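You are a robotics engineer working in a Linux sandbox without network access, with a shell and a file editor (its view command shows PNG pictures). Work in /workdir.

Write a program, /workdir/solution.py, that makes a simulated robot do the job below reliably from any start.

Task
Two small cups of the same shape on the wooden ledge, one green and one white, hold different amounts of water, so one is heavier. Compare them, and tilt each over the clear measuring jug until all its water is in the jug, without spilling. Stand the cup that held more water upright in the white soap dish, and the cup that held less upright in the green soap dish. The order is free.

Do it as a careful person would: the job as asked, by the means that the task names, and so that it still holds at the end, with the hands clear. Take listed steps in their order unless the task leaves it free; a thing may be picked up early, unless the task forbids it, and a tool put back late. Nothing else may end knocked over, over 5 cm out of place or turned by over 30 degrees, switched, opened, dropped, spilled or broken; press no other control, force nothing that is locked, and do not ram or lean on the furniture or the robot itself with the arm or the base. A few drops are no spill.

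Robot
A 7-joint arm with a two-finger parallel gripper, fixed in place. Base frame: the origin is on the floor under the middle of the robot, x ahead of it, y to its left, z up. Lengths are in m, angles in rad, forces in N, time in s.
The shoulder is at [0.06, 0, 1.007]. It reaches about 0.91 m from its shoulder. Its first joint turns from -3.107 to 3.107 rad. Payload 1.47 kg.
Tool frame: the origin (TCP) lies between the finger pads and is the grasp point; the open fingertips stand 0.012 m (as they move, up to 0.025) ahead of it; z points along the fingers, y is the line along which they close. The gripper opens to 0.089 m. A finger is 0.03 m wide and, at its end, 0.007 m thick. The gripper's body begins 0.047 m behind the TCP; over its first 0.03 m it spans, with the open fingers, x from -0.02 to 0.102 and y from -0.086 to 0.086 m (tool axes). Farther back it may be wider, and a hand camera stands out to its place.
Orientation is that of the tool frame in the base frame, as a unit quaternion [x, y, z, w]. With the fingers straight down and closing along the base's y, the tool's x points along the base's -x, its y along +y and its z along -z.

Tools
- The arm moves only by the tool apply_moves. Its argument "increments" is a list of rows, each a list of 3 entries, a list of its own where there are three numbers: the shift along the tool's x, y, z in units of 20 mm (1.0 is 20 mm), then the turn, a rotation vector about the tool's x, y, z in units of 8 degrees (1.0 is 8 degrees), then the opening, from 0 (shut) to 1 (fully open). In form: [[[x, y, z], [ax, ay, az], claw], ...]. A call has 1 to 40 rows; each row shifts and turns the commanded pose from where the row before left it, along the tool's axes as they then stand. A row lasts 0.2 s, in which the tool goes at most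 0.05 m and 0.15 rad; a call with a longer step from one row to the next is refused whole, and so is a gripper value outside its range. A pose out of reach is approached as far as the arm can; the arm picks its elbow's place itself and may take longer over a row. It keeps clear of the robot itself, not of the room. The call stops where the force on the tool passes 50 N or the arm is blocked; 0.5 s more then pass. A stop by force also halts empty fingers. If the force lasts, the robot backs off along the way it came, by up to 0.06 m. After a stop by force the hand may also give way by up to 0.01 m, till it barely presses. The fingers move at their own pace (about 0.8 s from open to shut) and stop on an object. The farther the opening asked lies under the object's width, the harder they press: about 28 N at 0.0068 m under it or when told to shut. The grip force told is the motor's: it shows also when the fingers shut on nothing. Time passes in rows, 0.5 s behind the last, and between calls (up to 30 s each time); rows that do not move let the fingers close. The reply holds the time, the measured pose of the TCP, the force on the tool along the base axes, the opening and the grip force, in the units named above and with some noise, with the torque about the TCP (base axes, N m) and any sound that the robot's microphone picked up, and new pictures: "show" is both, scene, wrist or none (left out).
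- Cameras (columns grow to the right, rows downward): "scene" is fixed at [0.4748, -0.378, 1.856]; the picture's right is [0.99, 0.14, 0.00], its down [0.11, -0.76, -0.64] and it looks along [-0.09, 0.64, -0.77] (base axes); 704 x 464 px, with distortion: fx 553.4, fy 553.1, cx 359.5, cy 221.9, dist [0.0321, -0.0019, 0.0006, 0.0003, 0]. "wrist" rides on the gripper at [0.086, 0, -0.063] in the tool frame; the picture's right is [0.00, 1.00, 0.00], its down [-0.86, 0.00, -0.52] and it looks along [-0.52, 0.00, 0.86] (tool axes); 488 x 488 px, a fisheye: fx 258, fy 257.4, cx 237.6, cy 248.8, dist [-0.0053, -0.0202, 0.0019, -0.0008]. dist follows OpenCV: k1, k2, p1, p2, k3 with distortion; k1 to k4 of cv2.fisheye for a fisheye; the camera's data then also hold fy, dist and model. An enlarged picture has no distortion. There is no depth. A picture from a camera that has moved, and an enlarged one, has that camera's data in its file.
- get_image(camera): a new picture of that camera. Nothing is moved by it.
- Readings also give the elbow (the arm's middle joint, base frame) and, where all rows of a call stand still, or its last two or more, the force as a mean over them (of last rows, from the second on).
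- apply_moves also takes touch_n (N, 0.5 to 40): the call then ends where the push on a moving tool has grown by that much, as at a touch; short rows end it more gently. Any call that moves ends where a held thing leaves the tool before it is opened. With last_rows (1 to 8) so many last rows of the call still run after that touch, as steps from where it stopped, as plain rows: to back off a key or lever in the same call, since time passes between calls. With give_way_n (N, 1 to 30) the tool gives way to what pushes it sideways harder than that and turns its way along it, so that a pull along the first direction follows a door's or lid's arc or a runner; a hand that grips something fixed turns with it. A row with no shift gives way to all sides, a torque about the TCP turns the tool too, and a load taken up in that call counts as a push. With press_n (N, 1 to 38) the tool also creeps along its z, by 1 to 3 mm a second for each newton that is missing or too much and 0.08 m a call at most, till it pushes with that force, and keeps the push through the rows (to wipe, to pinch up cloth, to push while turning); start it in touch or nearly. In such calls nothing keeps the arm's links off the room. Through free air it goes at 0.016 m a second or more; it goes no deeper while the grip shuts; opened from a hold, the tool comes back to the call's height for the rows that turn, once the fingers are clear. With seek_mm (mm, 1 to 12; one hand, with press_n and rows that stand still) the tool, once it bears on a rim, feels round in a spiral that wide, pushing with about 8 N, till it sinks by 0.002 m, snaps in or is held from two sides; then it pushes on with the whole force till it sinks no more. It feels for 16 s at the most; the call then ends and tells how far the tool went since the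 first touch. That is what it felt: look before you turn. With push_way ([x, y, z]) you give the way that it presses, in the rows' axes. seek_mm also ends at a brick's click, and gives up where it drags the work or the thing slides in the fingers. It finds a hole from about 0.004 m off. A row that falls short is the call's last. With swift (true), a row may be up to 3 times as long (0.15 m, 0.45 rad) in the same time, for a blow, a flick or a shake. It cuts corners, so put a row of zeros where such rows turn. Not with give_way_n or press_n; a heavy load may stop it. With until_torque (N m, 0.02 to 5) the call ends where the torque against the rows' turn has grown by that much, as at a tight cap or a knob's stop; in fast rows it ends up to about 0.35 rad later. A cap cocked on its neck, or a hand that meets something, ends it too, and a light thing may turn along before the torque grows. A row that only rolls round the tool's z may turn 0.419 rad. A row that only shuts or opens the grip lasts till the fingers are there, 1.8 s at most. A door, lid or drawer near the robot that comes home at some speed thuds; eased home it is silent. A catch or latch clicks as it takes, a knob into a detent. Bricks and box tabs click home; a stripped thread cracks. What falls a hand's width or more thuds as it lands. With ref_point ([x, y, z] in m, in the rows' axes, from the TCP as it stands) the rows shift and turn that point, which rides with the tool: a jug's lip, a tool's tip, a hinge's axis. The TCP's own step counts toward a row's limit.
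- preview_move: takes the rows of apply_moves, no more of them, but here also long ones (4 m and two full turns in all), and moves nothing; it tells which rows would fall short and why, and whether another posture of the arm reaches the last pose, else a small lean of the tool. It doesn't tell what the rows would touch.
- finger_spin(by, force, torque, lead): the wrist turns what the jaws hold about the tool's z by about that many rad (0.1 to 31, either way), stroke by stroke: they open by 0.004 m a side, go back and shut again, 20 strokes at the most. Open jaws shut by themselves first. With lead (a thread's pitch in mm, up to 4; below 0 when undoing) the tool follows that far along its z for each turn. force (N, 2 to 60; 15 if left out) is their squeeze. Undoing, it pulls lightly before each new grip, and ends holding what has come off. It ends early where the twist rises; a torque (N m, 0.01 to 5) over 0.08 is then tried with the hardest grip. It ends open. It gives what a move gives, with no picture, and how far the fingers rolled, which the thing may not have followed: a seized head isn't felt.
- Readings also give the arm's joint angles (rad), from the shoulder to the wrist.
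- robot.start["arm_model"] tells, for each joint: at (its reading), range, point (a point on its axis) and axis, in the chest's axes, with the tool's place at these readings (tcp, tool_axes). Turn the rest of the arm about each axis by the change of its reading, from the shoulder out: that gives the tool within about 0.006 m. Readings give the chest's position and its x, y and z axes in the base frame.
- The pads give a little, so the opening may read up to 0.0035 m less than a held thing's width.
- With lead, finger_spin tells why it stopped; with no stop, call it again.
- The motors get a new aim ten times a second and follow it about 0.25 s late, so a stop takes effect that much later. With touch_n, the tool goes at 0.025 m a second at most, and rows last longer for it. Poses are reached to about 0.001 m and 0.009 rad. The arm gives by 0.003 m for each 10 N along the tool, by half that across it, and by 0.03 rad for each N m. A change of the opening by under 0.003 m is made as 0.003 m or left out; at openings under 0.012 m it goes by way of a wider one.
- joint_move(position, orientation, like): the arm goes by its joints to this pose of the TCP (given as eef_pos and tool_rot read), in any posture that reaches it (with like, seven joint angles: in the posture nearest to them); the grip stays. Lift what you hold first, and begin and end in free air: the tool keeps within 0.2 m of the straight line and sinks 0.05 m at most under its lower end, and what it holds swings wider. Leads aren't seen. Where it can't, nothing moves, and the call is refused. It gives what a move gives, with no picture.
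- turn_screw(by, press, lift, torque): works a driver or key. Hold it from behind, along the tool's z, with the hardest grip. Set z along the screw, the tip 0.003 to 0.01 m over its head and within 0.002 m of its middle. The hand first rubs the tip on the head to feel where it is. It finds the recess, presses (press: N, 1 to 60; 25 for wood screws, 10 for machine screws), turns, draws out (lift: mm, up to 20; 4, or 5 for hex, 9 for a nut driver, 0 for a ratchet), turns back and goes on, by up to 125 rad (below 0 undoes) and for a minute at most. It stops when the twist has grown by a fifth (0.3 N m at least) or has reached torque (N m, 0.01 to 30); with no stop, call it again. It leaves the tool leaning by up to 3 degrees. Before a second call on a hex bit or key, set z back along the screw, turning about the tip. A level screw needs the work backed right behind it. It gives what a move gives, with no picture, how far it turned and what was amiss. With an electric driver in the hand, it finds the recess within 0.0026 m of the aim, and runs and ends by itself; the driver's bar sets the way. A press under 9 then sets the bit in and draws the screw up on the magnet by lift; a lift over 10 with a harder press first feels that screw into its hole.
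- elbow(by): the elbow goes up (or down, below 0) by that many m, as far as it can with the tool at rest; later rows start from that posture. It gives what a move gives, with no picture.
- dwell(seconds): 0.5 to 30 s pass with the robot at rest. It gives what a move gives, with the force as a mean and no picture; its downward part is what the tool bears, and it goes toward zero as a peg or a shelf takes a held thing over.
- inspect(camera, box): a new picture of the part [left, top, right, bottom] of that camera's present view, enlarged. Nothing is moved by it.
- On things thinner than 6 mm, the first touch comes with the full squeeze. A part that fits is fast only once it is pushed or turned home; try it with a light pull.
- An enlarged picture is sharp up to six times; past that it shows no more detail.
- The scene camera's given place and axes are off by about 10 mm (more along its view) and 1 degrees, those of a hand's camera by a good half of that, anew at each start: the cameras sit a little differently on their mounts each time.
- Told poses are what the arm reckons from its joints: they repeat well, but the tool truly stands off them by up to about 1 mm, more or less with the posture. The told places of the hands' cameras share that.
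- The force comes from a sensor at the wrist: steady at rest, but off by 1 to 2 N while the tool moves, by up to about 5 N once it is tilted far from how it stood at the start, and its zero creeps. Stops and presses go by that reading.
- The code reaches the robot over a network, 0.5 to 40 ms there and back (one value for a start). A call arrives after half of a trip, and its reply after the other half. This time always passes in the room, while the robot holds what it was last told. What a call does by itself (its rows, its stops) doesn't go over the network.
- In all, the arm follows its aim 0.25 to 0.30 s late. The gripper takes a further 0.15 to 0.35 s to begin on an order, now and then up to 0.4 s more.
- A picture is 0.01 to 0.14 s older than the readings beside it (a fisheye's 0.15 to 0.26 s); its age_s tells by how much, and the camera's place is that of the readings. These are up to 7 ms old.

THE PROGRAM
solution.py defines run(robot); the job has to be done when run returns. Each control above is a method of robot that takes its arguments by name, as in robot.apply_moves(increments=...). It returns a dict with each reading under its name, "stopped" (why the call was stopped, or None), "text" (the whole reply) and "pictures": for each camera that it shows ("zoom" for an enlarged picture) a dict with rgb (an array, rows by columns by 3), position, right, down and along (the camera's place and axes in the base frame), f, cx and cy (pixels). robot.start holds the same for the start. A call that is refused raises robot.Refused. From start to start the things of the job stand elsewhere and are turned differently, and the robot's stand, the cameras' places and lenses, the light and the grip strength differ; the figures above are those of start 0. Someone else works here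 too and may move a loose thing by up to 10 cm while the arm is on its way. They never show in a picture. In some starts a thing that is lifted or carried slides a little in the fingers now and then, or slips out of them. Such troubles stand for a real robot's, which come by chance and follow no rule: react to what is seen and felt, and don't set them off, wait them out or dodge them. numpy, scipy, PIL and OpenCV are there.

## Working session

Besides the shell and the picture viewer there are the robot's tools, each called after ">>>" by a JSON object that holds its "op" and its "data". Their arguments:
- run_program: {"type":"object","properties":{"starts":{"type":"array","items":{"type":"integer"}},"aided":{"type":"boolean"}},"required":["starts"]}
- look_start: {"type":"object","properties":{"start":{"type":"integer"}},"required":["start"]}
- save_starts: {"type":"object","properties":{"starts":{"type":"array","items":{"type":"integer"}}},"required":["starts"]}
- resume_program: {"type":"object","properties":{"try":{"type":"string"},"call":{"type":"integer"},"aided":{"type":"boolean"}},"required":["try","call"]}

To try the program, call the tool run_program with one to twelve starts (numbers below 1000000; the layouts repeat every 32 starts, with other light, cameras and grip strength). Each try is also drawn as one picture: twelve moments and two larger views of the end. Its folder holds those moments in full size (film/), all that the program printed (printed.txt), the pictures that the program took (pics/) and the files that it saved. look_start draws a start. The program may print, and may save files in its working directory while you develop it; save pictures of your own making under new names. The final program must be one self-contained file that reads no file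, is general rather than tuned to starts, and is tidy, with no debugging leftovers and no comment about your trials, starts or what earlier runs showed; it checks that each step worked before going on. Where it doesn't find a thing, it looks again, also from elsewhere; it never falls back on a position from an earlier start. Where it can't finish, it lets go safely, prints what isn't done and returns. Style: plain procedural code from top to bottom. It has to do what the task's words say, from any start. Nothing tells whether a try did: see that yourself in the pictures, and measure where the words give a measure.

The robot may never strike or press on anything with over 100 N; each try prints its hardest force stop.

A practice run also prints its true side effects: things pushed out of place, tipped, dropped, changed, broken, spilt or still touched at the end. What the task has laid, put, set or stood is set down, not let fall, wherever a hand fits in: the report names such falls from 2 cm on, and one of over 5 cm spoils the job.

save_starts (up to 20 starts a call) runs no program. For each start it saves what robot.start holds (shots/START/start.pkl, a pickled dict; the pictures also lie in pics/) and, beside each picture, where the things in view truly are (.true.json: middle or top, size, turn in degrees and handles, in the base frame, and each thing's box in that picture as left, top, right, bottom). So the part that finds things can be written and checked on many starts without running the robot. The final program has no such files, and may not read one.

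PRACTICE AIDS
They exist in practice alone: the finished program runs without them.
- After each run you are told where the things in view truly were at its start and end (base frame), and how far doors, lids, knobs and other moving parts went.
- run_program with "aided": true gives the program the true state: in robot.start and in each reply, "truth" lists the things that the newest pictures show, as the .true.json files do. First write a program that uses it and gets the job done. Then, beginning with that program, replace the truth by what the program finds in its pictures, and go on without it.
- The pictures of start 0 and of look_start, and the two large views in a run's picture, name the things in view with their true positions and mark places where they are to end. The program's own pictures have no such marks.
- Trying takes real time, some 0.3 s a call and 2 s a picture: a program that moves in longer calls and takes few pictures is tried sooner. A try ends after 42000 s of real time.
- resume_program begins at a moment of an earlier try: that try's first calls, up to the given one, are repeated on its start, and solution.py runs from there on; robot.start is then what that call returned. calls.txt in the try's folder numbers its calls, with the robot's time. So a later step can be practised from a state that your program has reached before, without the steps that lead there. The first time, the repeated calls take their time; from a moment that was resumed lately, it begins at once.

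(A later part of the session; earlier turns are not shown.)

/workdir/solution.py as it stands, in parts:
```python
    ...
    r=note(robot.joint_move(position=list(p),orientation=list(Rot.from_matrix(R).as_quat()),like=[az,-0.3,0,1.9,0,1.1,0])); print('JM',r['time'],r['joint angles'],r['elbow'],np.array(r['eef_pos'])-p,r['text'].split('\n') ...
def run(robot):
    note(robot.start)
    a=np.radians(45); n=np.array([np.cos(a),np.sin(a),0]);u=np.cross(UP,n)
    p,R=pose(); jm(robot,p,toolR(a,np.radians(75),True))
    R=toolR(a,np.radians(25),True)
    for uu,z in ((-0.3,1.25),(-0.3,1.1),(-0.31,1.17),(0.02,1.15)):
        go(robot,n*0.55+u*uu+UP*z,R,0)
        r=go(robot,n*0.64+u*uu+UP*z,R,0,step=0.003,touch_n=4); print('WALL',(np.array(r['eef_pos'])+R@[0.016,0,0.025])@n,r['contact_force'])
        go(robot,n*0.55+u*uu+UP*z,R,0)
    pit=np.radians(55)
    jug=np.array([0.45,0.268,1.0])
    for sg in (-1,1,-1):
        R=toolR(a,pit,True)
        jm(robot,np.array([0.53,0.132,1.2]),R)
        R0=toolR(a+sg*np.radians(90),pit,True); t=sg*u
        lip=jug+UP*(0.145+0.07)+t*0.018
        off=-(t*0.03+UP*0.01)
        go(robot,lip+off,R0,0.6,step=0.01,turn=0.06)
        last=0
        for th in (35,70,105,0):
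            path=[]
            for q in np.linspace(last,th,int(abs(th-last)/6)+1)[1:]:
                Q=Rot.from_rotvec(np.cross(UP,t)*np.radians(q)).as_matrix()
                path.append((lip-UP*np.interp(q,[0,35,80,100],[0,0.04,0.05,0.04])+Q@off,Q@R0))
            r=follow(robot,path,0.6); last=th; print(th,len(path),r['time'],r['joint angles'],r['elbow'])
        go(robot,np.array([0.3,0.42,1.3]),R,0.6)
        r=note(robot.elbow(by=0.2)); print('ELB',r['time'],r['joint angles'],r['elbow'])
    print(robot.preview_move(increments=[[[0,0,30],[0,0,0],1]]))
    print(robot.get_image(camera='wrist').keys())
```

```bash
cd /workdir; mkdir -p src; cat > src/a_head.py <<'E'
"""Compare the water in two cups, pour both into the jug and stand each in its soap dish."""
import cv2
import numpy as np
from scipy import ndimage, optimize
from scipy.spatial.transform import Rotation

UP = np.array([0.0, 0.0, 1.0])
DEG = np.pi / 180

# Sizes of the things, in metres.
CUP_R, CUP_H, CUP_FOOT_R = 0.030, 0.053, 0.026
JUG_R, JUG_H, JUG_FOOT_R, JUG_SPOUT, JUG_HANDLE = 0.0595, 0.145, 0.0485, 0.072, 0.101
DISH_L, DISH_W, DISH_H, DISH_FLOOR = 0.110, 0.078, 0.022, 0.004

# How a cup is held: fingers slanting down by PITCH, camera on top, TCP just under the rim.
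PITCH = 55 * DEG
GRASP_H = 0.046
OPEN, SHUT, LOOSE = 1.0, 0.5, 0.8

# Heights of the TCP over the ledge.
SURVEY_H, CARRY_H, HOVER_H = 0.36, 0.225, 0.10

CUPS = ("green cup", "white cup")
DISHES = ("green dish", "white dish")
THINGS = CUPS + DISHES + ("clear jug",)


# ---------------------------------------------------------------- geometry

def heading(yaw):
    return np.array([np.cos(yaw), np.sin(yaw), 0.0])


def turned(vector):
    return Rotation.from_rotvec(vector).as_matrix()


def wrapped(angle):
    return (angle + np.pi) % (2 * np.pi) - np.pi


def tool_axes(yaw, pitch):
    """The tool's axes when it points towards yaw and down by pitch, with the camera on top."""
    z = heading(yaw) * np.cos(pitch) - UP * np.sin(pitch)
    x = heading(yaw) * np.sin(pitch) + UP * np.cos(pitch)
    return np.column_stack([x, np.cross(z, x), z])


def tool_pose(s):
    reading = s["reading"]
    return np.array(reading["eef_pos"]), Rotation.from_quat(reading["tool_rot"]).as_matrix()


def tool_yaw(s):
    y = tool_pose(s)[1][:, 1]
    return np.arctan2(-y[0], y[1])


def bearing(s, point):
    """The direction in which a point lies from the shoulder."""
    return np.arctan2(point[1] - s["shoulder"][1], point[0] - s["shoulder"][0])


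def foot(s, name):
    """The point of the ledge under the middle of a thing."""
    return np.array([*s["things"][name][:2], s["top"]])


def holding_pose(s, rim, yaw):
    """The tool's pose that has the held cup upright, with the middle of its rim at a point."""
    x, z, pitch = s["held"]
    axes = tool_axes(yaw, pitch)
    return rim - axes @ [x, 0.0, z], axes


E
cat > src/b_move.py <<'E'
# ---------------------------------------------------------------- moving

def follow(s, path, **options):
    """Take the tool through a list of poses; tell whether it got to the last one."""
    for first in range(0, len(path), 40):
        place, axes = tool_pose(s)
        rows = []
        for next_place, next_axes in path[first:first + 40]:
            shift = axes.T @ (next_place - place)
            turn = Rotation.from_matrix(axes.T @ next_axes).as_rotvec()
            if np.linalg.norm(shift) > 0.049 or np.linalg.norm(turn) > 0.149:
                return False
            rows.append([(shift / 0.02).tolist(), (turn / (8 * DEG)).tolist(), s["claw"]])
            place, axes = next_place, next_axes
        s["reading"] = s["robot"].apply_moves(increments=rows, **options)
        if s["reading"]["stopped"]:
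            return False
    place, axes = tool_pose(s)
    return (np.linalg.norm(place - path[-1][0]) < 0.005
            and Rotation.from_matrix(axes.T @ path[-1][1]).magnitude() < 0.04)


def straight(start, end, step, eased=True):
    """Poses along the straight way between two poses, on average a step apart."""
    turn = Rotation.from_matrix(start[1].T @ end[1]).as_rotvec()
    count = int(max(np.linalg.norm(end[0] - start[0]) / step, np.linalg.norm(turn) / 0.07)) + 2
    shares = np.arange(1, count + 1) / count
    if eased:
        shares = (1 - np.cos(np.pi * shares)) / 2
    return [(start[0] + k * (end[0] - start[0]), start[1] @ turned(k * turn)) for k in shares]


def go(s, place, axes, step=0.02, **options):
    path = straight(tool_pose(s), (place, axes), step, eased="touch_n" not in options)
    return follow(s, path, **options)


def rise(s, height, step=0.015):
    """Go straight up to a height over the ledge."""
    place, axes = tool_pose(s)
    return go(s, np.array([*place[:2], max(place[2], s["top"] + height)]), axes, step)


def set_claw(s, claw):
    s["claw"] = claw
    s["reading"] = s["robot"].apply_moves(increments=[[[0, 0, 0], [0, 0, 0], claw]] * 2)


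def unwind(s, axes):
    """Take up the plain posture, elbow up and wrist unturned, without shifting the tool."""
    place = tool_pose(s)[0]
    like = [float(bearing(s, place - 0.2 * axes[:, 2])), -0.3, 0.0, 1.7, 0.0, 1.3, 0.0]
    s["reading"] = s["robot"].joint_move(
        position=place.tolist(), orientation=Rotation.from_matrix(axes).as_quat().tolist(), like=like)


# ---------------------------------------------------------------- keeping clear

def hand_balls(opening):
    """The hand and its camera as balls (x, y, z, radius) in the tool's frame."""
    wide = (opening - 0.058) / 0.031
    pad, tip = opening / 2, 0.022 - 0.010 * wide
    half = [(x, pad + 0.006, tip - back, 0.009) for x in (-0.009, 0.009) for back in (0.007, 0.02, 0.033)]
    half += [(x, pad + 0.013, tip - 0.045, 0.011) for x in (-0.007, 0.007)]
    half += [(x, 0.058 + 0.013 * wide, -0.038 - 0.013 * wide, 0.012) for x in (-0.005, 0.005)]
    half += [(0, 0.068 + 0.009 * wide, -0.054 - 0.013 * wide, 0.011), (0, 0.056, -0.072, 0.013),
             (0, 0.030, -0.068, 0.027), (0, 0.024, -0.095, 0.031), (0, 0.013, -0.125, 0.037)]
    middle = [(0, 0, -0.068, 0.027), (-0.04, 0, -0.092, 0.024), (-0.04, 0, -0.112, 0.024),
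              (0.092, 0, -0.078, 0.022), (0.06, 0, -0.103, 0.015),
              (0, 0, -0.165, 0.05), (0, 0, -0.21, 0.047), (0, 0, -0.255, 0.052)]
    return np.array(half + [(x, -y, z, r) for x, y, z, r in half] + middle)


def posts(s, but):
    """What stands on the ledge, as upright cylinders (x, y, radius, height)."""
    x, y, yaw = s["things"]["clear jug"]
    out = [(x, y, JUG_R, JUG_H)]
    for reach in (0.014 - JUG_SPOUT, JUG_R + 0.008, JUG_HANDLE - 0.012):
        out.append((x + reach * np.cos(yaw), y + reach * np.sin(yaw), 0.015, JUG_H - 0.008 * (reach > 0)))
    out += [(*s["things"][name][:2], CUP_R, CUP_H + DISH_FLOOR) for name in CUPS if name != but]
    return np.vstack([out, s["tall"]])


def gaps(s, poses, opening, but):
    """The least distances of hand and wrist, over some poses, to the wall and to the things."""
    balls = hand_balls(opening)
    places, axes = np.array([p for p, _ in poses]), np.array([a for _, a in poses])
    z = axes[:, :, 2]
    back = places - 0.247 * z
    aside = s["shoulder"] + 0.28 * UP - back
    aside -= z * np.sum(aside * z, axis=1, keepdims=True)
    wrists = back + 0.076 * aside / np.linalg.norm(aside, axis=1, keepdims=True)
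    middles = places[:, None] + np.einsum("pij,bj->pbi", axes, balls[:, :3])
    middles = np.concatenate([middles, wrists[:, None]], axis=1).reshape(-1, 3)
    radii = np.tile(np.append(balls[:, 3], 0.065), len(poses))
    things = posts(s, but)
    beside = np.linalg.norm(middles[:, None, :2] - things[:, :2], axis=2) - things[:, 2]
    above = middles[:, 2:] - s["top"] - things[:, 3]
    apart = np.where((beside > 0) & (above > 0), np.hypot(beside, above), np.maximum(beside, above))
    return np.array([np.min(s["wall"] - middles @ heading(s["facing"]) - radii),
                     np.min(apart - radii[:, None])])


def crowding(s, poses, opening, but):
    return np.sum(np.exp(-gaps(s, poses, opening, but) / 0.008))


def freest_yaw(s, place, pitch, opening, but):
    """The hand's heading that leaves most room on the way straight down to a place."""
    heights = np.linspace(place[2], s["top"] + CARRY_H, 8)
    yaws = s["facing"] + np.arange(-90, 91, 5) * DEG
    costs = [crowding(s, [(np.array([*place[:2], h]), tool_axes(yaw, pitch)) for h in heights], opening, but)
             + 0.02 * wrapped(yaw - bearing(s, place)) ** 2 for yaw in yaws]
    return yaws[np.argmin(costs)]


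def pouring_poses(s, plan, tilts):
    """The tool's poses that tilt the held cup about its lip, low over the jug's mouth."""
    towards, skew, inset = plan
    way = heading(towards)
    lip = foot(s, "clear jug") + JUG_H * UP + 0.016 * way - inset * heading(s["facing"])
    offset, axes = holding_pose(s, -CUP_R * way, towards + skew)
    poses = []
    for tilt in tilts:
        over = np.interp(tilt / DEG, [0, 20, 35, 60, 85, 110], [0.072, 0.048, 0.032, 0.022, 0.022, 0.032])
        tip = turned(np.cross(UP, way) * tilt)
        poses.append((lip + over * UP + tip @ offset, tip @ axes))
    return poses


def freest_pour(s, cup):
    """The way of pouring (direction, skew of the hand, inset from the wall) that leaves most room."""
    plans = [(s["facing"] + side * angle * DEG, -side * skew * DEG, inset)
             for side in (-1, 1) for angle in (70, 80, 90, 100, 110, 120)
             for skew in (0, 8, 16) for inset in (0.0, 0.007, 0.014)]
    costs = [crowding(s, pouring_poses(s, plan, np.linspace(0, 110, 8) * DEG), 2 * CUP_R, cup)
             + 0.08 * (plan[1] / (16 * DEG)) ** 2 + 0.08 * (plan[2] / 0.014) ** 2
             + 0.005 * abs(wrapped(plan[0] - tool_yaw(s))) for plan in plans]
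    return plans[np.argmin(costs)]


E
cat > dev/e6.py <<'E'
import pickle
LOG=[]
def truth(s,r):
    T=r.get('truth',[])
    for kind,key in (('cup','candle cup'),('dish','soap dish'),('jug','measuring jug')):
        for t in T:
            if t['name']!=key: continue
            y=t['yaw']*DEG; v=np.array([*t['centre'][:2],y])
            if kind=='jug': v[:2]-=0.0145*heading(y)[:2]
            if kind=='cup' and s['held'] is not None and np.linalg.norm(np.array(t['centre'])-tool_pose(s)[0])<0.06:
                p,R=tool_pose(s); print('    inhand',(R.T@(t['centre']-p)).round(4),t['tilt']); s['things'][s['cup']]=v; continue
            nm=min([n for n in THINGS if n.endswith(kind)],key=lambda n:np.linalg.norm(s['things'][n][:2]-v[:2]))
            if np.linalg.norm(s['things'][nm][:2]-v[:2])>0.004: print('    MOVED',nm,s['things'][nm].round(3),v.round(3),t['centre'],t['tilt'],s['reading']['time'])
            s['things'][nm]=v
def snap(s,tag):
    s['reading']=s['robot'].apply_moves(increments=[[[0,0,0],[0,0,0],s['claw']]],show='wrist')
    r=s['reading']; print(tag,r['time'],r['joint angles'],r['opening'],r['contact_force'])
    truth(s,r); LOG.append((tag,r,dict(s['things']),s['held'])); pickle.dump(LOG,open('log.pkl','wb'))
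_f=follow
def follow(s,path,**o):
    ok=_f(s,path,**o)
    if not ok: print('  SHORT',s['reading']['time'],(tool_pose(s)[0]-path[-1][0]).round(4),(s['reading']['stopped'] or '')[:110],s['reading']['opening'])
    return ok
def run(robot):
    st=robot.start
    s=dict(robot=robot,reading=st,claw=OPEN,held=None,top=0.93,shoulder=np.array(st['chest position'])+st['arm_model']['point'][0])
    T=st['truth']; c=[t['centre'] for t in T if t['name']=='candle cup']; d=[t['centre'] for t in T if t['name']=='soap dish']; j=[t['centre'] for t in T if 'jug' in t['name']]
    s['things']=dict(zip(THINGS,map(np.array,(c[0],c[1],d[1],d[0],j[0])))); truth(s,st); LOG.append(('start',st,dict(s['things']),None))
    f=s['facing']=45*DEG*np.sign(j[0][1]); n=heading(f);u=np.cross(UP,n)
    unwind(s,tool_axes(bearing(s,tool_pose(s)[0]),60*DEG)); snap(s,'first')
    us=[foot(s,k)@u for k in THINGS]; nm=np.mean([foot(s,k)@n for k in THINGS]); um=np.mean(us)
    order=(1,0,-1) if tool_pose(s)[0]@u>um else (-1,0,1)
    for k in order:
        go(s,n*(nm-0.09)+u*(um+0.15*k)+UP*(0.93+SURVEY_H),tool_axes(f+k*40*DEG,(50 if k else 75)*DEG)); snap(s,'survey')
    can=[t['centre'] for _,r,_,_ in LOG for t in r['truth'] if 'can' in t['name'].split()]
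    fl=[t['centre'] for _,r,_,_ in LOG for t in r['truth'] if 'flannel' in t['name']]
    o=np.array(can[0])-n*0.574-u*0.264 if can else np.array(fl[0])-n*0.5056+u*0.568
    print('origin',o@n,o@u); LOG.append(('origin',{},(o@n,o@u,f),None))
    s['wall']=o@n+0.607
    s['tall']=np.array([(*(o+n*a+u*b)[:2],r,0.29) for a,b,r in ((0.574,0.264,0.03),(0.457,0.278,0.056),(0.479,0.295,0.056))])
    for cup,dish in zip(CUPS,DISHES[::-1] if int(o@u*1000+j[0][0]*1000)%2 else DISHES):
        s['cup']=cup
        for attempt in range(3):
            P=foot(s,cup); yaw=freest_yaw(s,P+GRASP_H*UP,PITCH,0.089,cup); A=tool_axes(yaw,PITCH)
            print('PICK',cup,round((yaw-f)/DEG),gaps(s,[(P+UP*h,A) for h in np.linspace(GRASP_H,CARRY_H,8)],0.089,cup).round(3))
            go(s,P+CARRY_H*UP,A); snap(s,'overcup')
            if np.linalg.norm(P-foot(s,cup))>0.004: continue
            go(s,P+HOVER_H*UP,A); snap(s,'hover')
            if np.linalg.norm(P-foot(s,cup))>0.004: rise(s,CARRY_H); continue
            r=robot.inspect(camera='wrist',box=[160,245,316,401]); LOG.append(('zoom',r,cup,None))
            go(s,P+GRASP_H*UP,A,0.005,touch_n=5); snap(s,'at')
            if np.linalg.norm(P-foot(s,cup))>0.004: rise(s,CARRY_H); continue
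            break
        set_claw(s,SHUT); h=CUP_H-GRASP_H; s['held']=np.array([h*np.cos(PITCH),-h*np.sin(PITCH),PITCH])
        rise(s,CARRY_H,0.01); snap(s,'lifted')
        if s['reading']['opening']<0.05: print('LOST'); snap(s,'lost'); return
        for attempt in range(2):
            plan=freest_pour(s,cup); J=foot(s,'clear jug'); tl=np.linspace(0,108,19)*DEG
            poses=pouring_poses(s,plan,tl); print('POUR',round((plan[0]-f)/DEG),round(plan[1]/DEG),plan[2],gaps(s,poses,0.06,cup).round(3))
            go(s,poses[0][0]-0.05*heading(plan[0]+plan[1])+0.015*UP,poses[0][1],0.012); snap(s,'standoff')
            go(s,*poses[0],0.01); snap(s,'overjug')
            if np.linalg.norm(J-foot(s,'clear jug'))<0.004: break
        if s['reading']['opening']<0.05: print('LOST'); snap(s,'lost'); return
        follow(s,poses+[poses[-1]]*12); snap(s,'tilted')
        follow(s,poses[::-1]); snap(s,'back')
        for attempt in range(3):
            P=foot(s,dish); yaw=freest_yaw(s,P+GRASP_H*UP,PITCH,0.071,cup); A=tool_axes(yaw,PITCH)
            print('PUT',dish,round((yaw-f)/DEG),gaps(s,[(P+UP*h,A) for h in np.linspace(GRASP_H,CARRY_H,8)],0.071,cup).round(3))
            go(s,P+CARRY_H*UP,A); snap(s,'overdish')
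            if np.linalg.norm(P-foot(s,dish))>0.004: continue
            go(s,P+0.085*UP,A); snap(s,'lowdish')
            if np.linalg.norm(P-foot(s,dish))>0.004: rise(s,CARRY_H); continue
            break
        if s['reading']['opening']<0.05: print('LOST'); snap(s,'lost'); return
        go(s,P+(GRASP_H-0.004)*UP,A,0.003,touch_n=3)
        set_claw(s,LOOSE); s['held']=None; s['things'][cup]=s['things'][dish].copy()
        rise(s,CARRY_H); snap(s,'placed'); s['claw']=OPEN
E
cat src/a_head.py src/b_move.py dev/e6.py > solution.py; sed -i 's/^def run(robot):/def run(robot):\n    import sys; sys.stdout=open("out.txt","w",buffering=1)/' solution.py
```

```text
(no output)
```

>>> {"op": "run_program", "data": {"starts": [1,2,3,5,6,15], "aided": true}}

```text
start 1: the program crashed; ended at 0 s after 1 calls; force stops 0; side effects: none; picture: runs/007_start1/film.png
truly, at the start (base frame, m): candle cup middle [0.537, 0.098, 0.956], turned -146.0 degrees; measuring jug middle [0.481, 0.276, 1.002], turned 137.0 degrees; soap dish middle [0.643, 0.064, 0.941], turned 45.0 degrees; candle cup middle [0.354, 0.374, 0.956], turned -73.0 degrees; soap dish middle [0.267, 0.481, 0.941], turned 61.0 degrees
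truly, at the end (base frame, m): candle cup middle [0.537, 0.098, 0.956], turned -146.0 degrees; measuring jug middle [0.481, 0.276, 1.002], turned 137.0 degrees; soap dish middle [0.643, 0.064, 0.941], turned 45.0 degrees; candle cup middle [0.354, 0.374, 0.956], turned -73.0 degrees; soap dish middle [0.267, 0.481, 0.941], turned 61.0 degrees
Traceback (most recent call last):
  File "solution.py", line 247, in run
    unwind(s,tool_axes(bearing(s,tool_pose(s)[0]),60*DEG)); snap(s,'first')
    ~~~~~~^^^^^^^^^^^^^^^^^^^^^^^^^^^^^^^^^^^^^^^^^^^^^^^^
  File "solution.py", line 128, in unwind
    s["reading"] = s["robot"].joint_move(
                   ~~~~~~~~~~~~~~~~~~~~~^
Refused: it found no way there; nothing moved

start 2: the program crashed; ended at 0 s after 1 calls; force stops 0; side effects: none; picture: runs/007_start2/film.png
truly, at the start (base frame, m): candle cup middle [0.506, 0.079, 0.956], turned 31.0 degrees; measuring jug middle [0.422, 0.195, 1.002], turned 31.0 degrees; soap dish middle [0.595, 0.041, 0.941], turned 45.0 degrees; candle cup middle [0.301, 0.259, 0.956], turned -134.0 degrees; soap dish middle [0.252, 0.458, 0.941], turned -73.0 degrees
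truly, at the end (base frame, m): candle cup middle [0.506, 0.079, 0.956], turned 31.0 degrees; measuring jug middle [0.422, 0.195, 1.002], turned 31.0 degrees; soap dish middle [0.595, 0.041, 0.941], turned 45.0 degrees; candle cup middle [0.301, 0.259, 0.956], turned -134.0 degrees; soap dish middle [0.252, 0.458, 0.941], turned -73.0 degrees
Traceback (most recent call last):
  File "solution.py", line 247, in run
    unwind(s,tool_axes(bearing(s,tool_pose(s)[0]),60*DEG)); snap(s,'first')
    ~~~~~~^^^^^^^^^^^^^^^^^^^^^^^^^^^^^^^^^^^^^^^^^^^^^^^^
  File "solution.py", line 128, in unwind
    s["reading"] = s["robot"].joint_move(
                   ~~~~~~~~~~~~~~~~~~~~~^
Refused: it found no way there; nothing moved

start 3: the program crashed; ended at 0 s after 1 calls; force stops 0; side effects: none; picture: runs/007_start3/film.png
truly, at the start (base frame, m): candle cup middle [0.588, 0.201, 0.956], turned -157.0 degrees; measuring jug middle [0.456, 0.265, 1.002], turned 135.0 degrees; soap dish middle [0.643, 0.064, 0.941], turned 45.0 degrees; candle cup middle [0.365, 0.372, 0.956], turned -151.0 degrees; soap dish middle [0.21, 0.412, 0.941], turned 132.0 degrees
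truly, at the end (base frame, m): candle cup middle [0.588, 0.201, 0.956], turned -157.0 degrees; measuring jug middle [0.456, 0.265, 1.002], turned 135.0 degrees; soap dish middle [0.643, 0.064, 0.941], turned 45.0 degrees; candle cup middle [0.365, 0.372, 0.956], turned -151.0 degrees; soap dish middle [0.21, 0.412, 0.941], turned 132.0 degrees
Traceback (most recent call last):
  File "solution.py", line 247, in run
    unwind(s,tool_axes(bearing(s,tool_pose(s)[0]),60*DEG)); snap(s,'first')
    ~~~~~~^^^^^^^^^^^^^^^^^^^^^^^^^^^^^^^^^^^^^^^^^^^^^^^^
  File "solution.py", line 128, in unwind
    s["reading"] = s["robot"].joint_move(
                   ~~~~~~~~~~~~~~~~~~~~~^
Refused: it found no way there; nothing moved

start 5: the program crashed; ended at 0 s after 1 calls; force stops 0; side effects: none; picture: runs/007_start5/film.png
truly, at the start (base frame, m): candle cup middle [0.415, -0.379, 0.956], turned -124.0 degrees; measuring jug middle [0.486, -0.252, 1.002], turned 153.0 degrees; soap dish middle [0.29, -0.438, 0.941], turned 105.0 degrees; candle cup middle [0.654, -0.167, 0.956], turned 153.0 degrees; soap dish middle [0.647, -0.013, 0.941], turned 126.0 degrees; toilet roll middle [0.732, 0.086, 1.172], turned -115.0 degrees
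truly, at the end (base frame, m): candle cup middle [0.415, -0.379, 0.956], turned -124.0 degrees; measuring jug middle [0.486, -0.252, 1.002], turned 153.0 degrees; soap dish middle [0.29, -0.438, 0.941], turned 105.0 degrees; candle cup middle [0.654, -0.167, 0.956], turned 153.0 degrees; soap dish middle [0.647, -0.013, 0.941], turned 126.0 degrees; toilet roll middle [0.732, 0.086, 1.172], turned -115.0 degrees
Traceback (most recent call last):
  File "solution.py", line 247, in run
    unwind(s,tool_axes(bearing(s,tool_pose(s)[0]),60*DEG)); snap(s,'first')
    ~~~~~~^^^^^^^^^^^^^^^^^^^^^^^^^^^^^^^^^^^^^^^^^^^^^^^^
  File "solution.py", line 128, in unwind
    s["reading"] = s["robot"].joint_move(
                   ~~~~~~~~~~~~~~~~~~~~~^
Refused: it found no way there; nothing moved

start 6: the program crashed; ended at 0 s after 1 calls; force stops 0; side effects: none; picture: runs/007_start6/film.png
truly, at the start (base frame, m): candle cup middle [0.56, 0.153, 0.956], turned -141.0 degrees; measuring jug middle [0.514, 0.308, 1.002], turned 141.0 degrees; soap dish middle [0.639, 0.09, 0.941], turned 48.0 degrees; candle cup middle [0.427, 0.431, 0.956], turned -34.0 degrees; soap dish middle [0.283, 0.472, 0.941], turned -142.0 degrees; toilet roll middle [0.162, 0.555, 1.172], turned -25.0 degrees; toilet roll middle [0.165, 0.582, 1.075], turned 25.0 degrees; white hand towel middle [-0.057, 0.685, 1.317], its own corners [[-0.102, 0.633, 1.156], [-0.083, 0.641, 0.986], [-0.11, 0.764, 1.305], [-0.052, 0.685, 1.695]], 10% lying open; air freshener can middle [0.254, 0.629, 1.075], turned 105.0 degrees
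truly, at the end (base frame, m): candle cup middle [0.56, 0.153, 0.956], turned -141.0 degrees; measuring jug middle [0.514, 0.308, 1.002], turned 141.0 degrees; soap dish middle [0.639, 0.09, 0.941], turned 48.0 degrees; candle cup middle [0.427, 0.431, 0.956], turned -34.0 degrees; soap dish middle [0.283, 0.472, 0.941], turned -142.0 degrees; toilet roll middle [0.162, 0.555, 1.172], turned -25.0 degrees; toilet roll middle [0.165, 0.582, 1.075], turned 25.0 degrees; white hand towel middle [-0.057, 0.685, 1.317], its own corners [[-0.102, 0.633, 1.156], [-0.083, 0.641, 0.986], [-0.11, 0.764, 1.305], [-0.052, 0.685, 1.695]], 10% lying open; air freshener can middle [0.254, 0.629, 1.075], turned 105.0 degrees
Traceback (most recent call last):
  File "solution.py", line 247, in run
    unwind(s,tool_axes(bearing(s,tool_pose(s)[0]),60*DEG)); snap(s,'first')
    ~~~~~~^^^^^^^^^^^^^^^^^^^^^^^^^^^^^^^^^^^^^^^^^^^^^^^^
  File "solution.py", line 128, in unwind
    s["reading"] = s["robot"].joint_move(
                   ~~~~~~~~~~~~~~~~~~~~~^
Refused: it found no way there; nothing moved

start 15: the program crashed; ended at 0 s after 1 calls; force stops 0; side effects: none; picture: runs/007_start15/film.png
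truly, at the start (base frame, m): candle cup middle [0.664, 0.278, 0.956], turned -169.0 degrees; measuring jug middle [0.513, 0.348, 1.002], turned 47.0 degrees; soap dish middle [0.746, 0.17, 0.941], turned 71.0 degrees; candle cup middle [0.465, 0.496, 0.956], turned 92.0 degrees; soap dish middle [0.303, 0.515, 0.941], turned -169.0 degrees; toilet roll middle [0.186, 0.602, 1.172], turned -25.0 degrees; white hand towel middle [-0.022, 0.721, 1.317], its own corners [[-0.066, 0.668, 1.156], [-0.047, 0.676, 0.986], [-0.074, 0.799, 1.305], [-0.016, 0.721, 1.695]], 10% lying open; toilet roll middle [0.189, 0.629, 1.075], turned 25.0 degrees
truly, at the end (base frame, m): candle cup middle [0.664, 0.278, 0.956], turned -169.0 degrees; measuring jug middle [0.513, 0.348, 1.002], turned 47.0 degrees; soap dish middle [0.746, 0.17, 0.941], turned 71.0 degrees; candle cup middle [0.465, 0.496, 0.956], turned 92.0 degrees; soap dish middle [0.303, 0.515, 0.941], turned -169.0 degrees; toilet roll middle [0.186, 0.602, 1.172], turned -25.0 degrees; white hand towel middle [-0.022, 0.721, 1.317], its own corners [[-0.066, 0.668, 1.156], [-0.047, 0.676, 0.986], [-0.074, 0.799, 1.305], [-0.016, 0.721, 1.695]], 10% lying open; toilet roll middle [0.189, 0.629, 1.075], turned 25.0 degrees
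Traceback (most recent call last):
  File "solution.py", line 247, in run
    unwind(s,tool_axes(bearing(s,tool_pose(s)[0]),60*DEG)); snap(s,'first')
    ~~~~~~^^^^^^^^^^^^^^^^^^^^^^^^^^^^^^^^^^^^^^^^^^^^^^^^
  File "solution.py", line 128, in unwind
    s["reading"] = s["robot"].joint_move(
                   ~~~~~~~~~~~~~~~~~~~~~^
Refused: it found no way there; nothing moved
```

```bash
cd /workdir; python3 - <<'E'
p='src/b_move.py'; t=open(p).read()
a=t.index('def unwind'); b=t.index('# ---------------------------------------------------------------- keeping clear')
t=t[:a]+'''def unwind(s):
    """If the elbow has strayed aside, take up the plain posture again with the tool where it is."""
    place, axes = tool_pose(s)
    ahead = bearing(s, place - 0.247 * axes[:, 2])
    aside = np.cross(UP, heading(ahead)) @ (s["reading"]["elbow"] - s["shoulder"])
    if abs(aside) < 0.1 and abs(wrapped(s["reading"]["joint angles"][0] - ahead)) < 1.2:
        return
    try:
        s["reading"] = s["robot"].joint_move(
            position=place.tolist(), orientation=Rotation.from_matrix(axes).as_quat().tolist(),
            like=[float(ahead), -0.3, 0.0, 1.7, 0.0, 1.3, 0.0])
    except s["robot"].Refused:
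        s["reading"] = s["robot"].elbow(by=0.2)


'''+t[b:]
open(p,'w').write(t)
p='dev/e6.py'; t=open(p).read()
t=t.replace("unwind(s,tool_axes(bearing(s,tool_pose(s)[0]),60*DEG)); snap(s,'first')",
"""p,R=tool_pose(s); b=bearing(s,p); p1=np.array([*(s['shoulder']+0.35*heading(b))[:2],p[2]])
    mid=((p+p1)/2,R@turned([0,0,-st['joint angles'][6]/2]))
    follow(s,straight((p,R),mid,0.02,False)+straight(mid,(p1,tool_axes(b,65*DEG)),0.02,False)); snap(s,'first')""")
t=t.replace("snap(s,'survey')","unwind(s); snap(s,'survey')").replace("snap(s,'overcup')","unwind(s); snap(s,'overcup')").replace("snap(s,'overdish')","unwind(s); snap(s,'overdish')")
t=t.replace("def run(robot):\n","""_u=unwind
def unwind(s):
    r=s['reading']; _u(s)
    if s['reading'] is not r: print('  UNWIND',r['joint angles'],r['elbow'],'->',s['reading']['joint angles'],s['reading']['elbow'])
def run(robot):
    import sys,traceback; sys.stdout=open("out.txt","w",buffering=1)
    try: run2(robot)
    except Exception: traceback.print_exc(file=sys.stdout); print('CRASH',file=sys.stderr)
def run2(robot):
""")
open(p,'w').write(t)
E
cat src/a_head.py src/b_move.py dev/e6.py > solution.py
```

```text
(no output)
```

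>>> {"op": "run_program", "data": {"starts": [2,3], "aided": true}}

```text
start 2: the program ran to its end; ended at 147 s after 62 calls; force stops 0; side effects: none; picture: runs/008_start2/film.png
truly, at the start (base frame, m): candle cup middle [0.506, 0.079, 0.956], turned 31.0 degrees; measuring jug middle [0.422, 0.195, 1.002], turned 31.0 degrees; soap dish middle [0.595, 0.041, 0.941], turned 45.0 degrees; candle cup middle [0.301, 0.259, 0.956], turned -134.0 degrees; soap dish middle [0.252, 0.458, 0.941], turned -73.0 degrees
truly, at the end (base frame, m): candle cup middle [0.25, 0.458, 0.96], turned 21.0 degrees; measuring jug middle [0.422, 0.195, 1.002], turned 31.0 degrees; soap dish middle [0.595, 0.041, 0.941], turned 45.0 degrees; candle cup middle [0.594, 0.041, 0.96], turned -130.0 degrees; soap dish middle [0.249, 0.456, 0.941], turned -69.0 degrees; beige face flannel middle [0.723, -0.08, 0.933], its own corners [[0.852, -0.088, 0.933], [0.735, 0.046, 0.933], [0.601, -0.07, 0.933], [0.717, -0.203, 0.933]], 100% lying open

start 3: the program ran to its end; ended at 138 s after 61 calls; force stops 0; side effects: none; picture: runs/008_start3/film.png
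truly, at the start (base frame, m): candle cup middle [0.588, 0.201, 0.956], turned -157.0 degrees; measuring jug middle [0.456, 0.265, 1.002], turned 135.0 degrees; soap dish middle [0.643, 0.064, 0.941], turned 45.0 degrees; candle cup middle [0.365, 0.372, 0.956], turned -151.0 degrees; soap dish middle [0.21, 0.412, 0.941], turned 132.0 degrees
truly, at the end (base frame, m): candle cup middle [0.21, 0.412, 0.96], turned -157.0 degrees; measuring jug middle [0.456, 0.265, 1.002], turned 135.0 degrees; soap dish middle [0.643, 0.064, 0.941], turned 45.0 degrees; candle cup middle [0.642, 0.063, 0.96], turned -131.0 degrees; soap dish middle [0.21, 0.412, 0.941], turned 132.0 degrees; beige face flannel middle [0.759, -0.044, 0.933], its own corners [[0.887, -0.052, 0.933], [0.771, 0.081, 0.933], [0.636, -0.035, 0.933], [0.753, -0.168, 0.933]], 100% lying open
```

```bash
cd /workdir; cut -c1-150 runs/008_start2/out.txt; grep -E "^[A-Z]|^  [A-Z]|MOVED|origin" runs/008_start3/out.txt | cut -c1-170
```

```text
    MOVED clear jug [0.422 0.195 1.002] [0.41  0.188 0.541] [0.422, 0.195, 1.002] 0 0.0
first 11.2 [-0.82, -0.557, 0.356, 1.567, 0.358, 1.672, -0.291] 0.0888 [-0.2, -0.2, -0.2]
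survey 14.1 [-0.424, -0.689, 0.271, 1.962, 0.354, 1.169, -0.262] 0.0888 [0.0, 0.3, -0.4]
survey 18.0 [-0.157, -0.503, 0.276, 1.581, 0.307, 1.831, -0.576] 0.0888 [-0.1, 0.0, 0.2]
survey 21.9 [0.112, -0.796, 0.138, 1.953, 0.761, 1.677, -1.059] 0.0888 [0.1, 0.8, -0.2]
origin -0.049326768359581746 0.018842712474618977
PICK green cup 40 [0.095 0.037]
overcup 27.0 [0.054, -0.129, -0.178, 1.766, 0.588, 1.532, -1.63] 0.0888 [-0.1, 0.9, 0.0]
hover 29.8 [0.063, -0.119, -0.166, 2.086, 0.627, 1.255, -1.812] 0.0888 [0.0, 1.0, -0.3]
at 33.5 [0.068, -0.066, -0.162, 2.178, 0.672, 1.138, -1.902] 0.0888 [0.1, 0.6, 0.0]
lifted 40.1 [0.056, -0.127, -0.178, 1.761, 0.593, 1.534, -1.639] 0.0583 [-0.2, 0.8, -1.3]
    inhand [-0.0116 -0.0009  0.0159] 0
POUR -90 0 0.0 [0.056 0.019]
standoff 48.9 [-0.274, -0.607, 0.92, 1.927, -0.131, 1.48, 1.367] 0.0569 [-0.7, -0.4, -1.6]
    inhand [-0.0115  0.0006  0.0158] 1
overjug 51.6 [-0.279, -0.595, 0.841, 2.023, -0.154, 1.36, 1.314] 0.0559 [-0.6, -0.2, -1.5]
    inhand [-0.0119  0.0003  0.0157] 1
tilted 59.0 [-0.37, 0.281, 0.377, 1.604, 0.867, 2.149, 0.977] 0.0548 [-0.4, 1.5, -2.1]
    inhand [-0.0085  0.0008  0.0166] 100
back 64.1 [-0.276, -0.586, 0.843, 2.018, -0.164, 1.367, 1.323] 0.0548 [-0.4, -0.6, -0.8]
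    inhand [-0.0069  0.0004  0.0149] 12
PUT green dish 40 [0.01  0.053]
overdish 72.2 [0.892, -0.356, 0.169, 2.089, 0.387, 0.862, -0.586] 0.0548 [0.0, 0.7, -0.7]
    inhand [-0.0067  0.0002  0.0078] 10
lowdish 75.1 [0.955, -0.278, 0.175, 2.409, 0.546, 0.482, -0.766] 0.0548 [0.2, 0.8, -1.0]
    inhand [-0.0072 -0.0002  0.0076] 10
placed 84.3 [0.874, -0.351, 0.182, 2.075, 0.387, 0.885, -0.586] 0.0708 [0.1, 1.0, -0.2]
PICK white cup -40 [0.112 0.028]
  UNWIND [0.269, -0.894, 0.515, 2.323, 0.061, 1.119, 0.618] [-0.139, -0.0281, 1.2261] -> [0.398, -0.841, 0.445, 2.323, -0.051, 1.119, 0.712] [-0.1209,
overcup 90.7 [0.398, -0.843, 0.447, 2.323, -0.051, 1.119, 0.712] 0.0888 [-0.2, 0.1, -0.4]
hover 93.6 [0.44, -0.867, 0.538, 2.674, -0.033, 0.81, 0.831] 0.0888 [-0.2, 0.2, -0.3]
at 97.3 [0.422, -0.826, 0.618, 2.793, -0.033, 0.653, 0.899] 0.0888 [-0.3, 0.1, -0.2]
lifted 103.9 [0.393, -0.827, 0.459, 2.309, -0.065, 1.131, 0.724] 0.0592 [-0.1, -0.1, -1.6]
    inhand [-0.0115 -0.0001  0.0155] 0
POUR 90 0 0.0 [0.056 0.019]
standoff 112.0 [2.051, -0.552, -1.529, 1.452, 0.047, 1.857, -1.778] 0.0592 [-0.3, 0.5, -0.8]
    inhand [-0.0119  0.0003  0.0164] 0
overjug 114.7 [1.878, -0.51, -1.346, 1.649, 0.105, 1.74, -1.752] 0.0592 [-0.4, 0.6, -0.9]
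    inhand [-0.0112 -0.0001  0.016 ] 0
tilted 122.2 [1.487, -0.201, -0.278, 2.157, -1.166, 1.855, -1.049] 0.0592 [-1.0, -0.3, -2.6]
    inhand [-0.0115 -0.0002  0.0157] 108
back 127.3 [1.843, -0.45, -1.361, 1.653, 0.152, 1.745, -1.801] 0.0592 [-0.2, 0.6, -0.9]
    inhand [-0.012  -0.0006  0.0159] 0
PUT white dish -35 [0.061 0.059]
overdish 135.2 [0.653, -0.278, -0.525, 2.0, -0.127, 0.773, -0.016] 0.0592 [-0.1, 0.0, -1.0]
    inhand [-0.0123 -0.0005  0.0158] 0
lowdish 138.3 [0.635, -0.18, -0.562, 2.327, -0.084, 0.363, -0.052] 0.0592 [-0.2, 0.1, -1.0]
    inhand [-0.0118 -0.0008  0.0157] 0
  SHORT 141.9 [ 0.0008 -0.0002  0.0084] stopped in row 15: the force on the tool changed by as much as was asked; the commanded pose now lies on the r
placed 147.1 [0.59, -0.267, -0.471, 2.0, -0.112, 0.77, -0.021] 0.0708 [-0.1, -0.2, -0.9]
    MOVED clear jug [0.456 0.265 1.002] [0.466 0.255 2.356] [0.456, 0.265, 1.002] 0 0.0
origin 0.00017070632347658193 0.00045793616376876676
PICK green cup 40 [-0.     0.005]
POUR -90 0 0.007 [0.025 0.019]
PUT green dish 40 [0.121 0.036]
  SHORT 78.8 [-0.0002  0.0008  0.0078] stopped in row 15: the force on the tool changed by as much as was asked; the commanded pose now lies on the r 0.0566
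PICK white cup -60 [0.025 0.018]
POUR -90 0 0.007 [0.025 0.019]
PUT white dish -40 [0.061 0.099]
  SHORT 133.3 [-0.0009  0.0001  0.0084] stopped in row 15: the force on the tool changed by as much as was asked; the commanded pose now lies on the r 0.0593
```

```bash
cd /workdir; python3 - <<'E'
p='src/a_head.py'; t=open(p).read()
t=t.replace("PITCH = 55","PITCH = 45").replace("OPEN, SHUT, LOOSE = 1.0, 0.5, 0.8","OPEN, SHUT, LOOSE = 0.86, 0.5, 0.8")
open(p,'w').write(t)
p='src/b_move.py'; t=open(p).read()
t=t.replace("(0, 0.013, -0.125, 0.037)]","(0, 0.013, -0.125, 0.037),\n             (0.092, 0.005, -0.078, 0.018)]").replace("(0.092, 0, -0.078, 0.022), ","")
open(p,'w').write(t)
p='dev/e6.py'; t=open(p).read()
t=t.replace("0.089","0.077").replace("0.607","0.612")
t=t.replace("            go(s,P+CARRY_H*UP,A); unwind(s); snap(s,'overcup')","            if gaps(s,[(P+UP*h,A) for h in np.linspace(GRASP_H,CARRY_H,8)],0.077,cup).min()<-0.002: print('TIGHT'); return\n            go(s,P+CARRY_H*UP,A); unwind(s); snap(s,'overcup')")
t=t.replace("box=[160,245,316,401]","box=[160,255,316,411]")
open(p,'w').write(t)
E
cat src/a_head.py src/b_move.py dev/e6.py > solution.py
```

```text
(no output)
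```

>>> {"op": "run_program", "data": {"starts": [1,4,5,6,7,8,9,12,15], "aided": true}}

```text
start 1: the program ran to its end; ended at 138 s after 62 calls; force stops 0; side effects: none; picture: runs/009_start1/film.png
truly, at the start (base frame, m): candle cup middle [0.537, 0.098, 0.956], turned -146.0 degrees; measuring jug middle [0.481, 0.276, 1.002], turned 137.0 degrees; soap dish middle [0.643, 0.064, 0.941], turned 45.0 degrees; candle cup middle [0.354, 0.374, 0.956], turned -73.0 degrees; soap dish middle [0.267, 0.481, 0.941], turned 61.0 degrees
truly, at the end (base frame, m): candle cup middle [0.644, 0.065, 0.96], turned -170.0 degrees; measuring jug middle [0.481, 0.276, 1.002], turned 137.0 degrees; soap dish middle [0.643, 0.064, 0.941], turned 45.0 degrees; candle cup middle [0.266, 0.483, 0.96], turned 22.0 degrees; soap dish middle [0.267, 0.481, 0.941], turned 61.0 degrees; air freshener can middle [0.219, 0.593, 1.075], turned 105.0 degrees; toilet roll middle [0.127, 0.52, 1.172], turned -25.0 degrees; toilet roll middle [0.13, 0.547, 1.075], turned 25.0 degrees; toilet roll middle [0.117, 0.552, 0.978], turned -15.0 degrees; tall pillar candle middle [0.137, 0.667, 1.025], turned 45.0 degrees; white hand towel middle [-0.092, 0.65, 1.317], its own corners [[-0.137, 0.597, 1.156], [-0.118, 0.605, 0.986], [-0.145, 0.728, 1.305], [-0.087, 0.65, 1.695]], 10% lying open

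start 4: the program ran to its end; ended at 138 s after 61 calls; force stops 0; side effects: none; picture: runs/009_start4/film.png
truly, at the start (base frame, m): candle cup middle [0.552, 0.127, 0.956], turned 45.0 degrees; measuring jug middle [0.465, 0.254, 1.002], turned 157.0 degrees; soap dish middle [0.643, 0.064, 0.941], turned 45.0 degrees; candle cup middle [0.351, 0.379, 0.956], turned 12.0 degrees; soap dish middle [0.269, 0.438, 0.941], turned 45.0 degrees; toilet roll middle [0.127, 0.52, 1.172], turned -25.0 degrees; toilet roll middle [0.13, 0.547, 1.075], turned 25.0 degrees; air freshener can middle [0.219, 0.593, 1.075], turned 105.0 degrees
truly, at the end (base frame, m): candle cup middle [0.643, 0.064, 0.96], turned -20.0 degrees; measuring jug middle [0.465, 0.254, 1.002], turned 157.0 degrees; soap dish middle [0.643, 0.064, 0.941], turned 45.0 degrees; candle cup middle [0.269, 0.437, 0.96], turned 68.0 degrees; soap dish middle [0.269, 0.438, 0.941], turned 45.0 degrees; toilet roll middle [0.127, 0.52, 1.172], turned -25.0 degrees; air freshener can middle [0.219, 0.593, 1.075], turned 105.0 degrees; toilet roll middle [0.13, 0.547, 1.075], turned 25.0 degrees; toilet roll middle [0.117, 0.552, 0.978], turned -15.0 degrees; tall pillar candle middle [0.137, 0.667, 1.025], turned 45.0 degrees; white hand towel middle [-0.092, 0.65, 1.317], its own corners [[-0.137, 0.597, 1.156], [-0.118, 0.605, 0.986], [-0.145, 0.728, 1.305], [-0.087, 0.65, 1.695]], 10% lying open

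start 5: the program ran to its end; ended at 145 s after 62 calls; force stops 0; side effects: none; picture: runs/009_start5/film.png
truly, at the start (base frame, m): candle cup middle [0.415, -0.379, 0.956], turned -124.0 degrees; measuring jug middle [0.486, -0.252, 1.002], turned 153.0 degrees; soap dish middle [0.29, -0.438, 0.941], turned 105.0 degrees; candle cup middle [0.654, -0.167, 0.956], turned 153.0 degrees; soap dish middle [0.647, -0.013, 0.941], turned 126.0 degrees; toilet roll middle [0.732, 0.086, 1.172], turned -115.0 degrees
truly, at the end (base frame, m): candle cup middle [0.647, -0.012, 0.96], turned -69.0 degrees; measuring jug middle [0.486, -0.252, 1.002], turned 153.0 degrees; soap dish middle [0.29, -0.438, 0.941], turned 105.0 degrees; candle cup middle [0.286, -0.43, 0.96], turned 143.0 degrees; soap dish middle [0.647, -0.013, 0.941], turned 126.0 degrees; beige face flannel middle [0.168, -0.547, 0.933], its own corners [[0.16, -0.675, 0.933], [0.294, -0.558, 0.933], [0.177, -0.424, 0.933], [0.044, -0.54, 0.933]], 100% lying open

start 6: the program ran to its end; ended at 90 s after 45 calls; force stops 0; side effects: none; picture: runs/009_start6/film.png
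truly, at the start (base frame, m): candle cup middle [0.56, 0.153, 0.956], turned -141.0 degrees; measuring jug middle [0.514, 0.308, 1.002], turned 141.0 degrees; soap dish middle [0.639, 0.09, 0.941], turned 48.0 degrees; candle cup middle [0.427, 0.431, 0.956], turned -34.0 degrees; soap dish middle [0.283, 0.472, 0.941], turned -142.0 degrees; toilet roll middle [0.162, 0.555, 1.172], turned -25.0 degrees; toilet roll middle [0.165, 0.582, 1.075], turned 25.0 degrees; white hand towel middle [-0.057, 0.685, 1.317], its own corners [[-0.102, 0.633, 1.156], [-0.083, 0.641, 0.986], [-0.11, 0.764, 1.305], [-0.052, 0.685, 1.695]], 10% lying open; air freshener can middle [0.254, 0.629, 1.075], turned 105.0 degrees
truly, at the end (base frame, m): candle cup middle [0.638, 0.089, 0.96], turned -161.0 degrees; measuring jug middle [0.514, 0.308, 1.002], turned 141.0 degrees; soap dish middle [0.639, 0.09, 0.941], turned 48.0 degrees; candle cup middle [0.426, 0.435, 0.956], turned -38.0 degrees; soap dish middle [0.283, 0.472, 0.941], turned -142.0 degrees; air freshener can middle [0.254, 0.629, 1.075], turned 105.0 degrees; toilet roll middle [0.165, 0.582, 1.075], turned 25.0 degrees; toilet roll middle [0.152, 0.588, 0.978], turned -15.0 degrees; toilet roll middle [0.162, 0.555, 1.172], turned -25.0 degrees; tall pillar candle middle [0.172, 0.702, 1.025], turned 45.0 degrees

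start 7: the program ran to its end; ended at 137 s after 61 calls; force stops 0; side effects: none; picture: runs/009_start7/film.png
truly, at the start (base frame, m): candle cup middle [0.605, 0.191, 0.956], turned -93.0 degrees; measuring jug middle [0.457, 0.247, 1.002], turned 67.0 degrees; soap dish middle [0.639, 0.06, 0.941], turned 68.0 degrees; candle cup middle [0.304, 0.361, 0.956], turned -6.0 degrees; soap dish middle [0.274, 0.483, 0.941], turned -150.0 degrees; toilet roll middle [0.117, 0.529, 1.172], turned -25.0 degrees
truly, at the end (base frame, m): candle cup middle [0.273, 0.481, 0.96], turned -94.0 degrees; measuring jug middle [0.457, 0.247, 1.002], turned 67.0 degrees; soap dish middle [0.639, 0.06, 0.941], turned 68.0 degrees; candle cup middle [0.637, 0.059, 0.96], turned -65.0 degrees; soap dish middle [0.274, 0.483, 0.941], turned -150.0 degrees; beige face flannel middle [0.759, -0.044, 0.933], its own corners [[0.887, -0.052, 0.933], [0.771, 0.081, 0.933], [0.636, -0.035, 0.933], [0.753, -0.168, 0.933]], 100% lying open

start 8: the program ran to its end; ended at 150 s after 64 calls; force stops 0; side effects: spilled 3 ml or g; something was spilt; picture: runs/009_start8/film.png
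truly, at the start (base frame, m): candle cup middle [0.364, -0.346, 0.956], turned -102.0 degrees; measuring jug middle [0.476, -0.252, 1.002], turned -46.0 degrees; soap dish middle [0.276, -0.431, 0.941], turned -45.0 degrees; candle cup middle [0.624, -0.196, 0.956], turned -55.0 degrees; soap dish middle [0.653, -0.027, 0.941], turned 74.0 degrees; toilet roll middle [0.732, 0.086, 1.172], turned -115.0 degrees
truly, at the end (base frame, m): candle cup middle [0.653, -0.027, 0.96], turned -73.0 degrees; measuring jug middle [0.476, -0.252, 1.002], turned -46.0 degrees; soap dish middle [0.276, -0.431, 0.941], turned -45.0 degrees; candle cup middle [0.275, -0.426, 0.96], turned -68.0 degrees; soap dish middle [0.653, -0.027, 0.941], turned 74.0 degrees; beige face flannel middle [0.168, -0.547, 0.933], its own corners [[0.16, -0.675, 0.933], [0.294, -0.558, 0.933], [0.177, -0.424, 0.933], [0.044, -0.54, 0.933]], 100% lying open

start 9: the program ran to its end; ended at 144 s after 62 calls; force stops 0; side effects: none; picture: runs/009_start9/film.png
truly, at the start (base frame, m): candle cup middle [0.585, 0.169, 0.956], turned 148.0 degrees; measuring jug middle [0.429, 0.237, 1.002], turned 148.0 degrees; soap dish middle [0.649, 0.095, 0.941], turned -143.0 degrees; candle cup middle [0.344, 0.397, 0.956], turned -89.0 degrees; soap dish middle [0.229, 0.438, 0.941], turned 24.0 degrees; toilet roll middle [0.115, 0.532, 1.172], turned -25.0 degrees; toilet roll middle [0.117, 0.559, 1.075], turned 25.0 degrees
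truly, at the end (base frame, m): candle cup middle [0.229, 0.438, 0.96], turned 131.0 degrees; measuring jug middle [0.429, 0.237, 1.002], turned 148.0 degrees; soap dish middle [0.649, 0.095, 0.941], turned -143.0 degrees; candle cup middle [0.649, 0.096, 0.96], turned -79.0 degrees; soap dish middle [0.229, 0.438, 0.941], turned 24.0 degrees; beige face flannel middle [0.759, -0.044, 0.933], its own corners [[0.887, -0.052, 0.933], [0.771, 0.081, 0.933], [0.636, -0.035, 0.933], [0.753, -0.168, 0.933]], 100% lying open

start 12: the program ran to its end; ended at 135 s after 60 calls; force stops 0; side effects: none; picture: runs/009_start12/film.png
truly, at the start (base frame, m): candle cup middle [0.198, -0.545, 0.956], turned 15.0 degrees; measuring jug middle [0.279, -0.411, 1.002], turned 157.0 degrees; soap dish middle [0.143, -0.636, 0.941], turned -51.0 degrees; candle cup middle [0.459, -0.354, 0.956], turned 132.0 degrees; soap dish middle [0.499, -0.212, 0.941], turned 146.0 degrees
truly, at the end (base frame, m): candle cup middle [0.143, -0.636, 0.96], turned -5.0 degrees; measuring jug middle [0.279, -0.411, 1.002], turned 157.0 degrees; soap dish middle [0.143, -0.636, 0.941], turned -51.0 degrees; candle cup middle [0.499, -0.212, 0.96], turned -167.0 degrees; soap dish middle [0.499, -0.212, 0.941], turned 146.0 degrees; toilet roll middle [0.549, -0.085, 1.172], turned -115.0 degrees; air freshener can middle [0.622, -0.177, 1.075], turned 15.0 degrees; toilet roll middle [0.576, -0.087, 1.075], turned -65.0 degrees; toilet roll middle [0.581, -0.075, 0.978], turned -105.0 degrees; tall pillar candle middle [0.696, -0.094, 1.025], turned -45.0 degrees; white hand towel middle [0.685, 0.128, 1.317], its own corners [[0.633, 0.173, 1.156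], [0.64, 0.154, 0.986], [0.764, 0.181, 1.305], [0.685, 0.123, 1.695]], 10% lying open

start 15: the program ran to its end; ended at 138 s after 60 calls; force stops 0; side effects: none; picture: runs/009_start15/film.png
truly, at the start (base frame, m): candle cup middle [0.664, 0.278, 0.956], turned -169.0 degrees; measuring jug middle [0.513, 0.348, 1.002], turned 47.0 degrees; soap dish middle [0.746, 0.17, 0.941], turned 71.0 degrees; candle cup middle [0.465, 0.496, 0.956], turned 92.0 degrees; soap dish middle [0.303, 0.515, 0.941], turned -169.0 degrees; toilet roll middle [0.186, 0.602, 1.172], turned -25.0 degrees; white hand towel middle [-0.022, 0.721, 1.317], its own corners [[-0.066, 0.668, 1.156], [-0.047, 0.676, 0.986], [-0.074, 0.799, 1.305], [-0.016, 0.721, 1.695]], 10% lying open; toilet roll middle [0.189, 0.629, 1.075], turned 25.0 degrees
truly, at the end (base frame, m): candle cup middle [0.747, 0.171, 0.96], turned 178.0 degrees; measuring jug middle [0.513, 0.348, 1.002], turned 47.0 degrees; soap dish middle [0.746, 0.17, 0.941], turned 71.0 degrees; candle cup middle [0.302, 0.508, 0.96], turned 91.0 degrees; soap dish middle [0.303, 0.512, 0.941], turned -169.0 degrees; toilet roll middle [0.186, 0.602, 1.172], turned -25.0 degrees; toilet roll middle [0.189, 0.629, 1.075], turned 25.0 degrees; air freshener can middle [0.278, 0.675, 1.075], turned 105.0 degrees; toilet roll middle [0.176, 0.634, 0.978], turned -15.0 degrees; tall pillar candle middle [0.196, 0.749, 1.025], turned 45.0 degrees; white hand towel middle [-0.022, 0.721, 1.317], its own corners [[-0.066, 0.668, 1.156], [-0.047, 0.676, 0.986], [-0.074, 0.799, 1.305], [-0.016, 0.721, 1.695]], 10% lying open
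```

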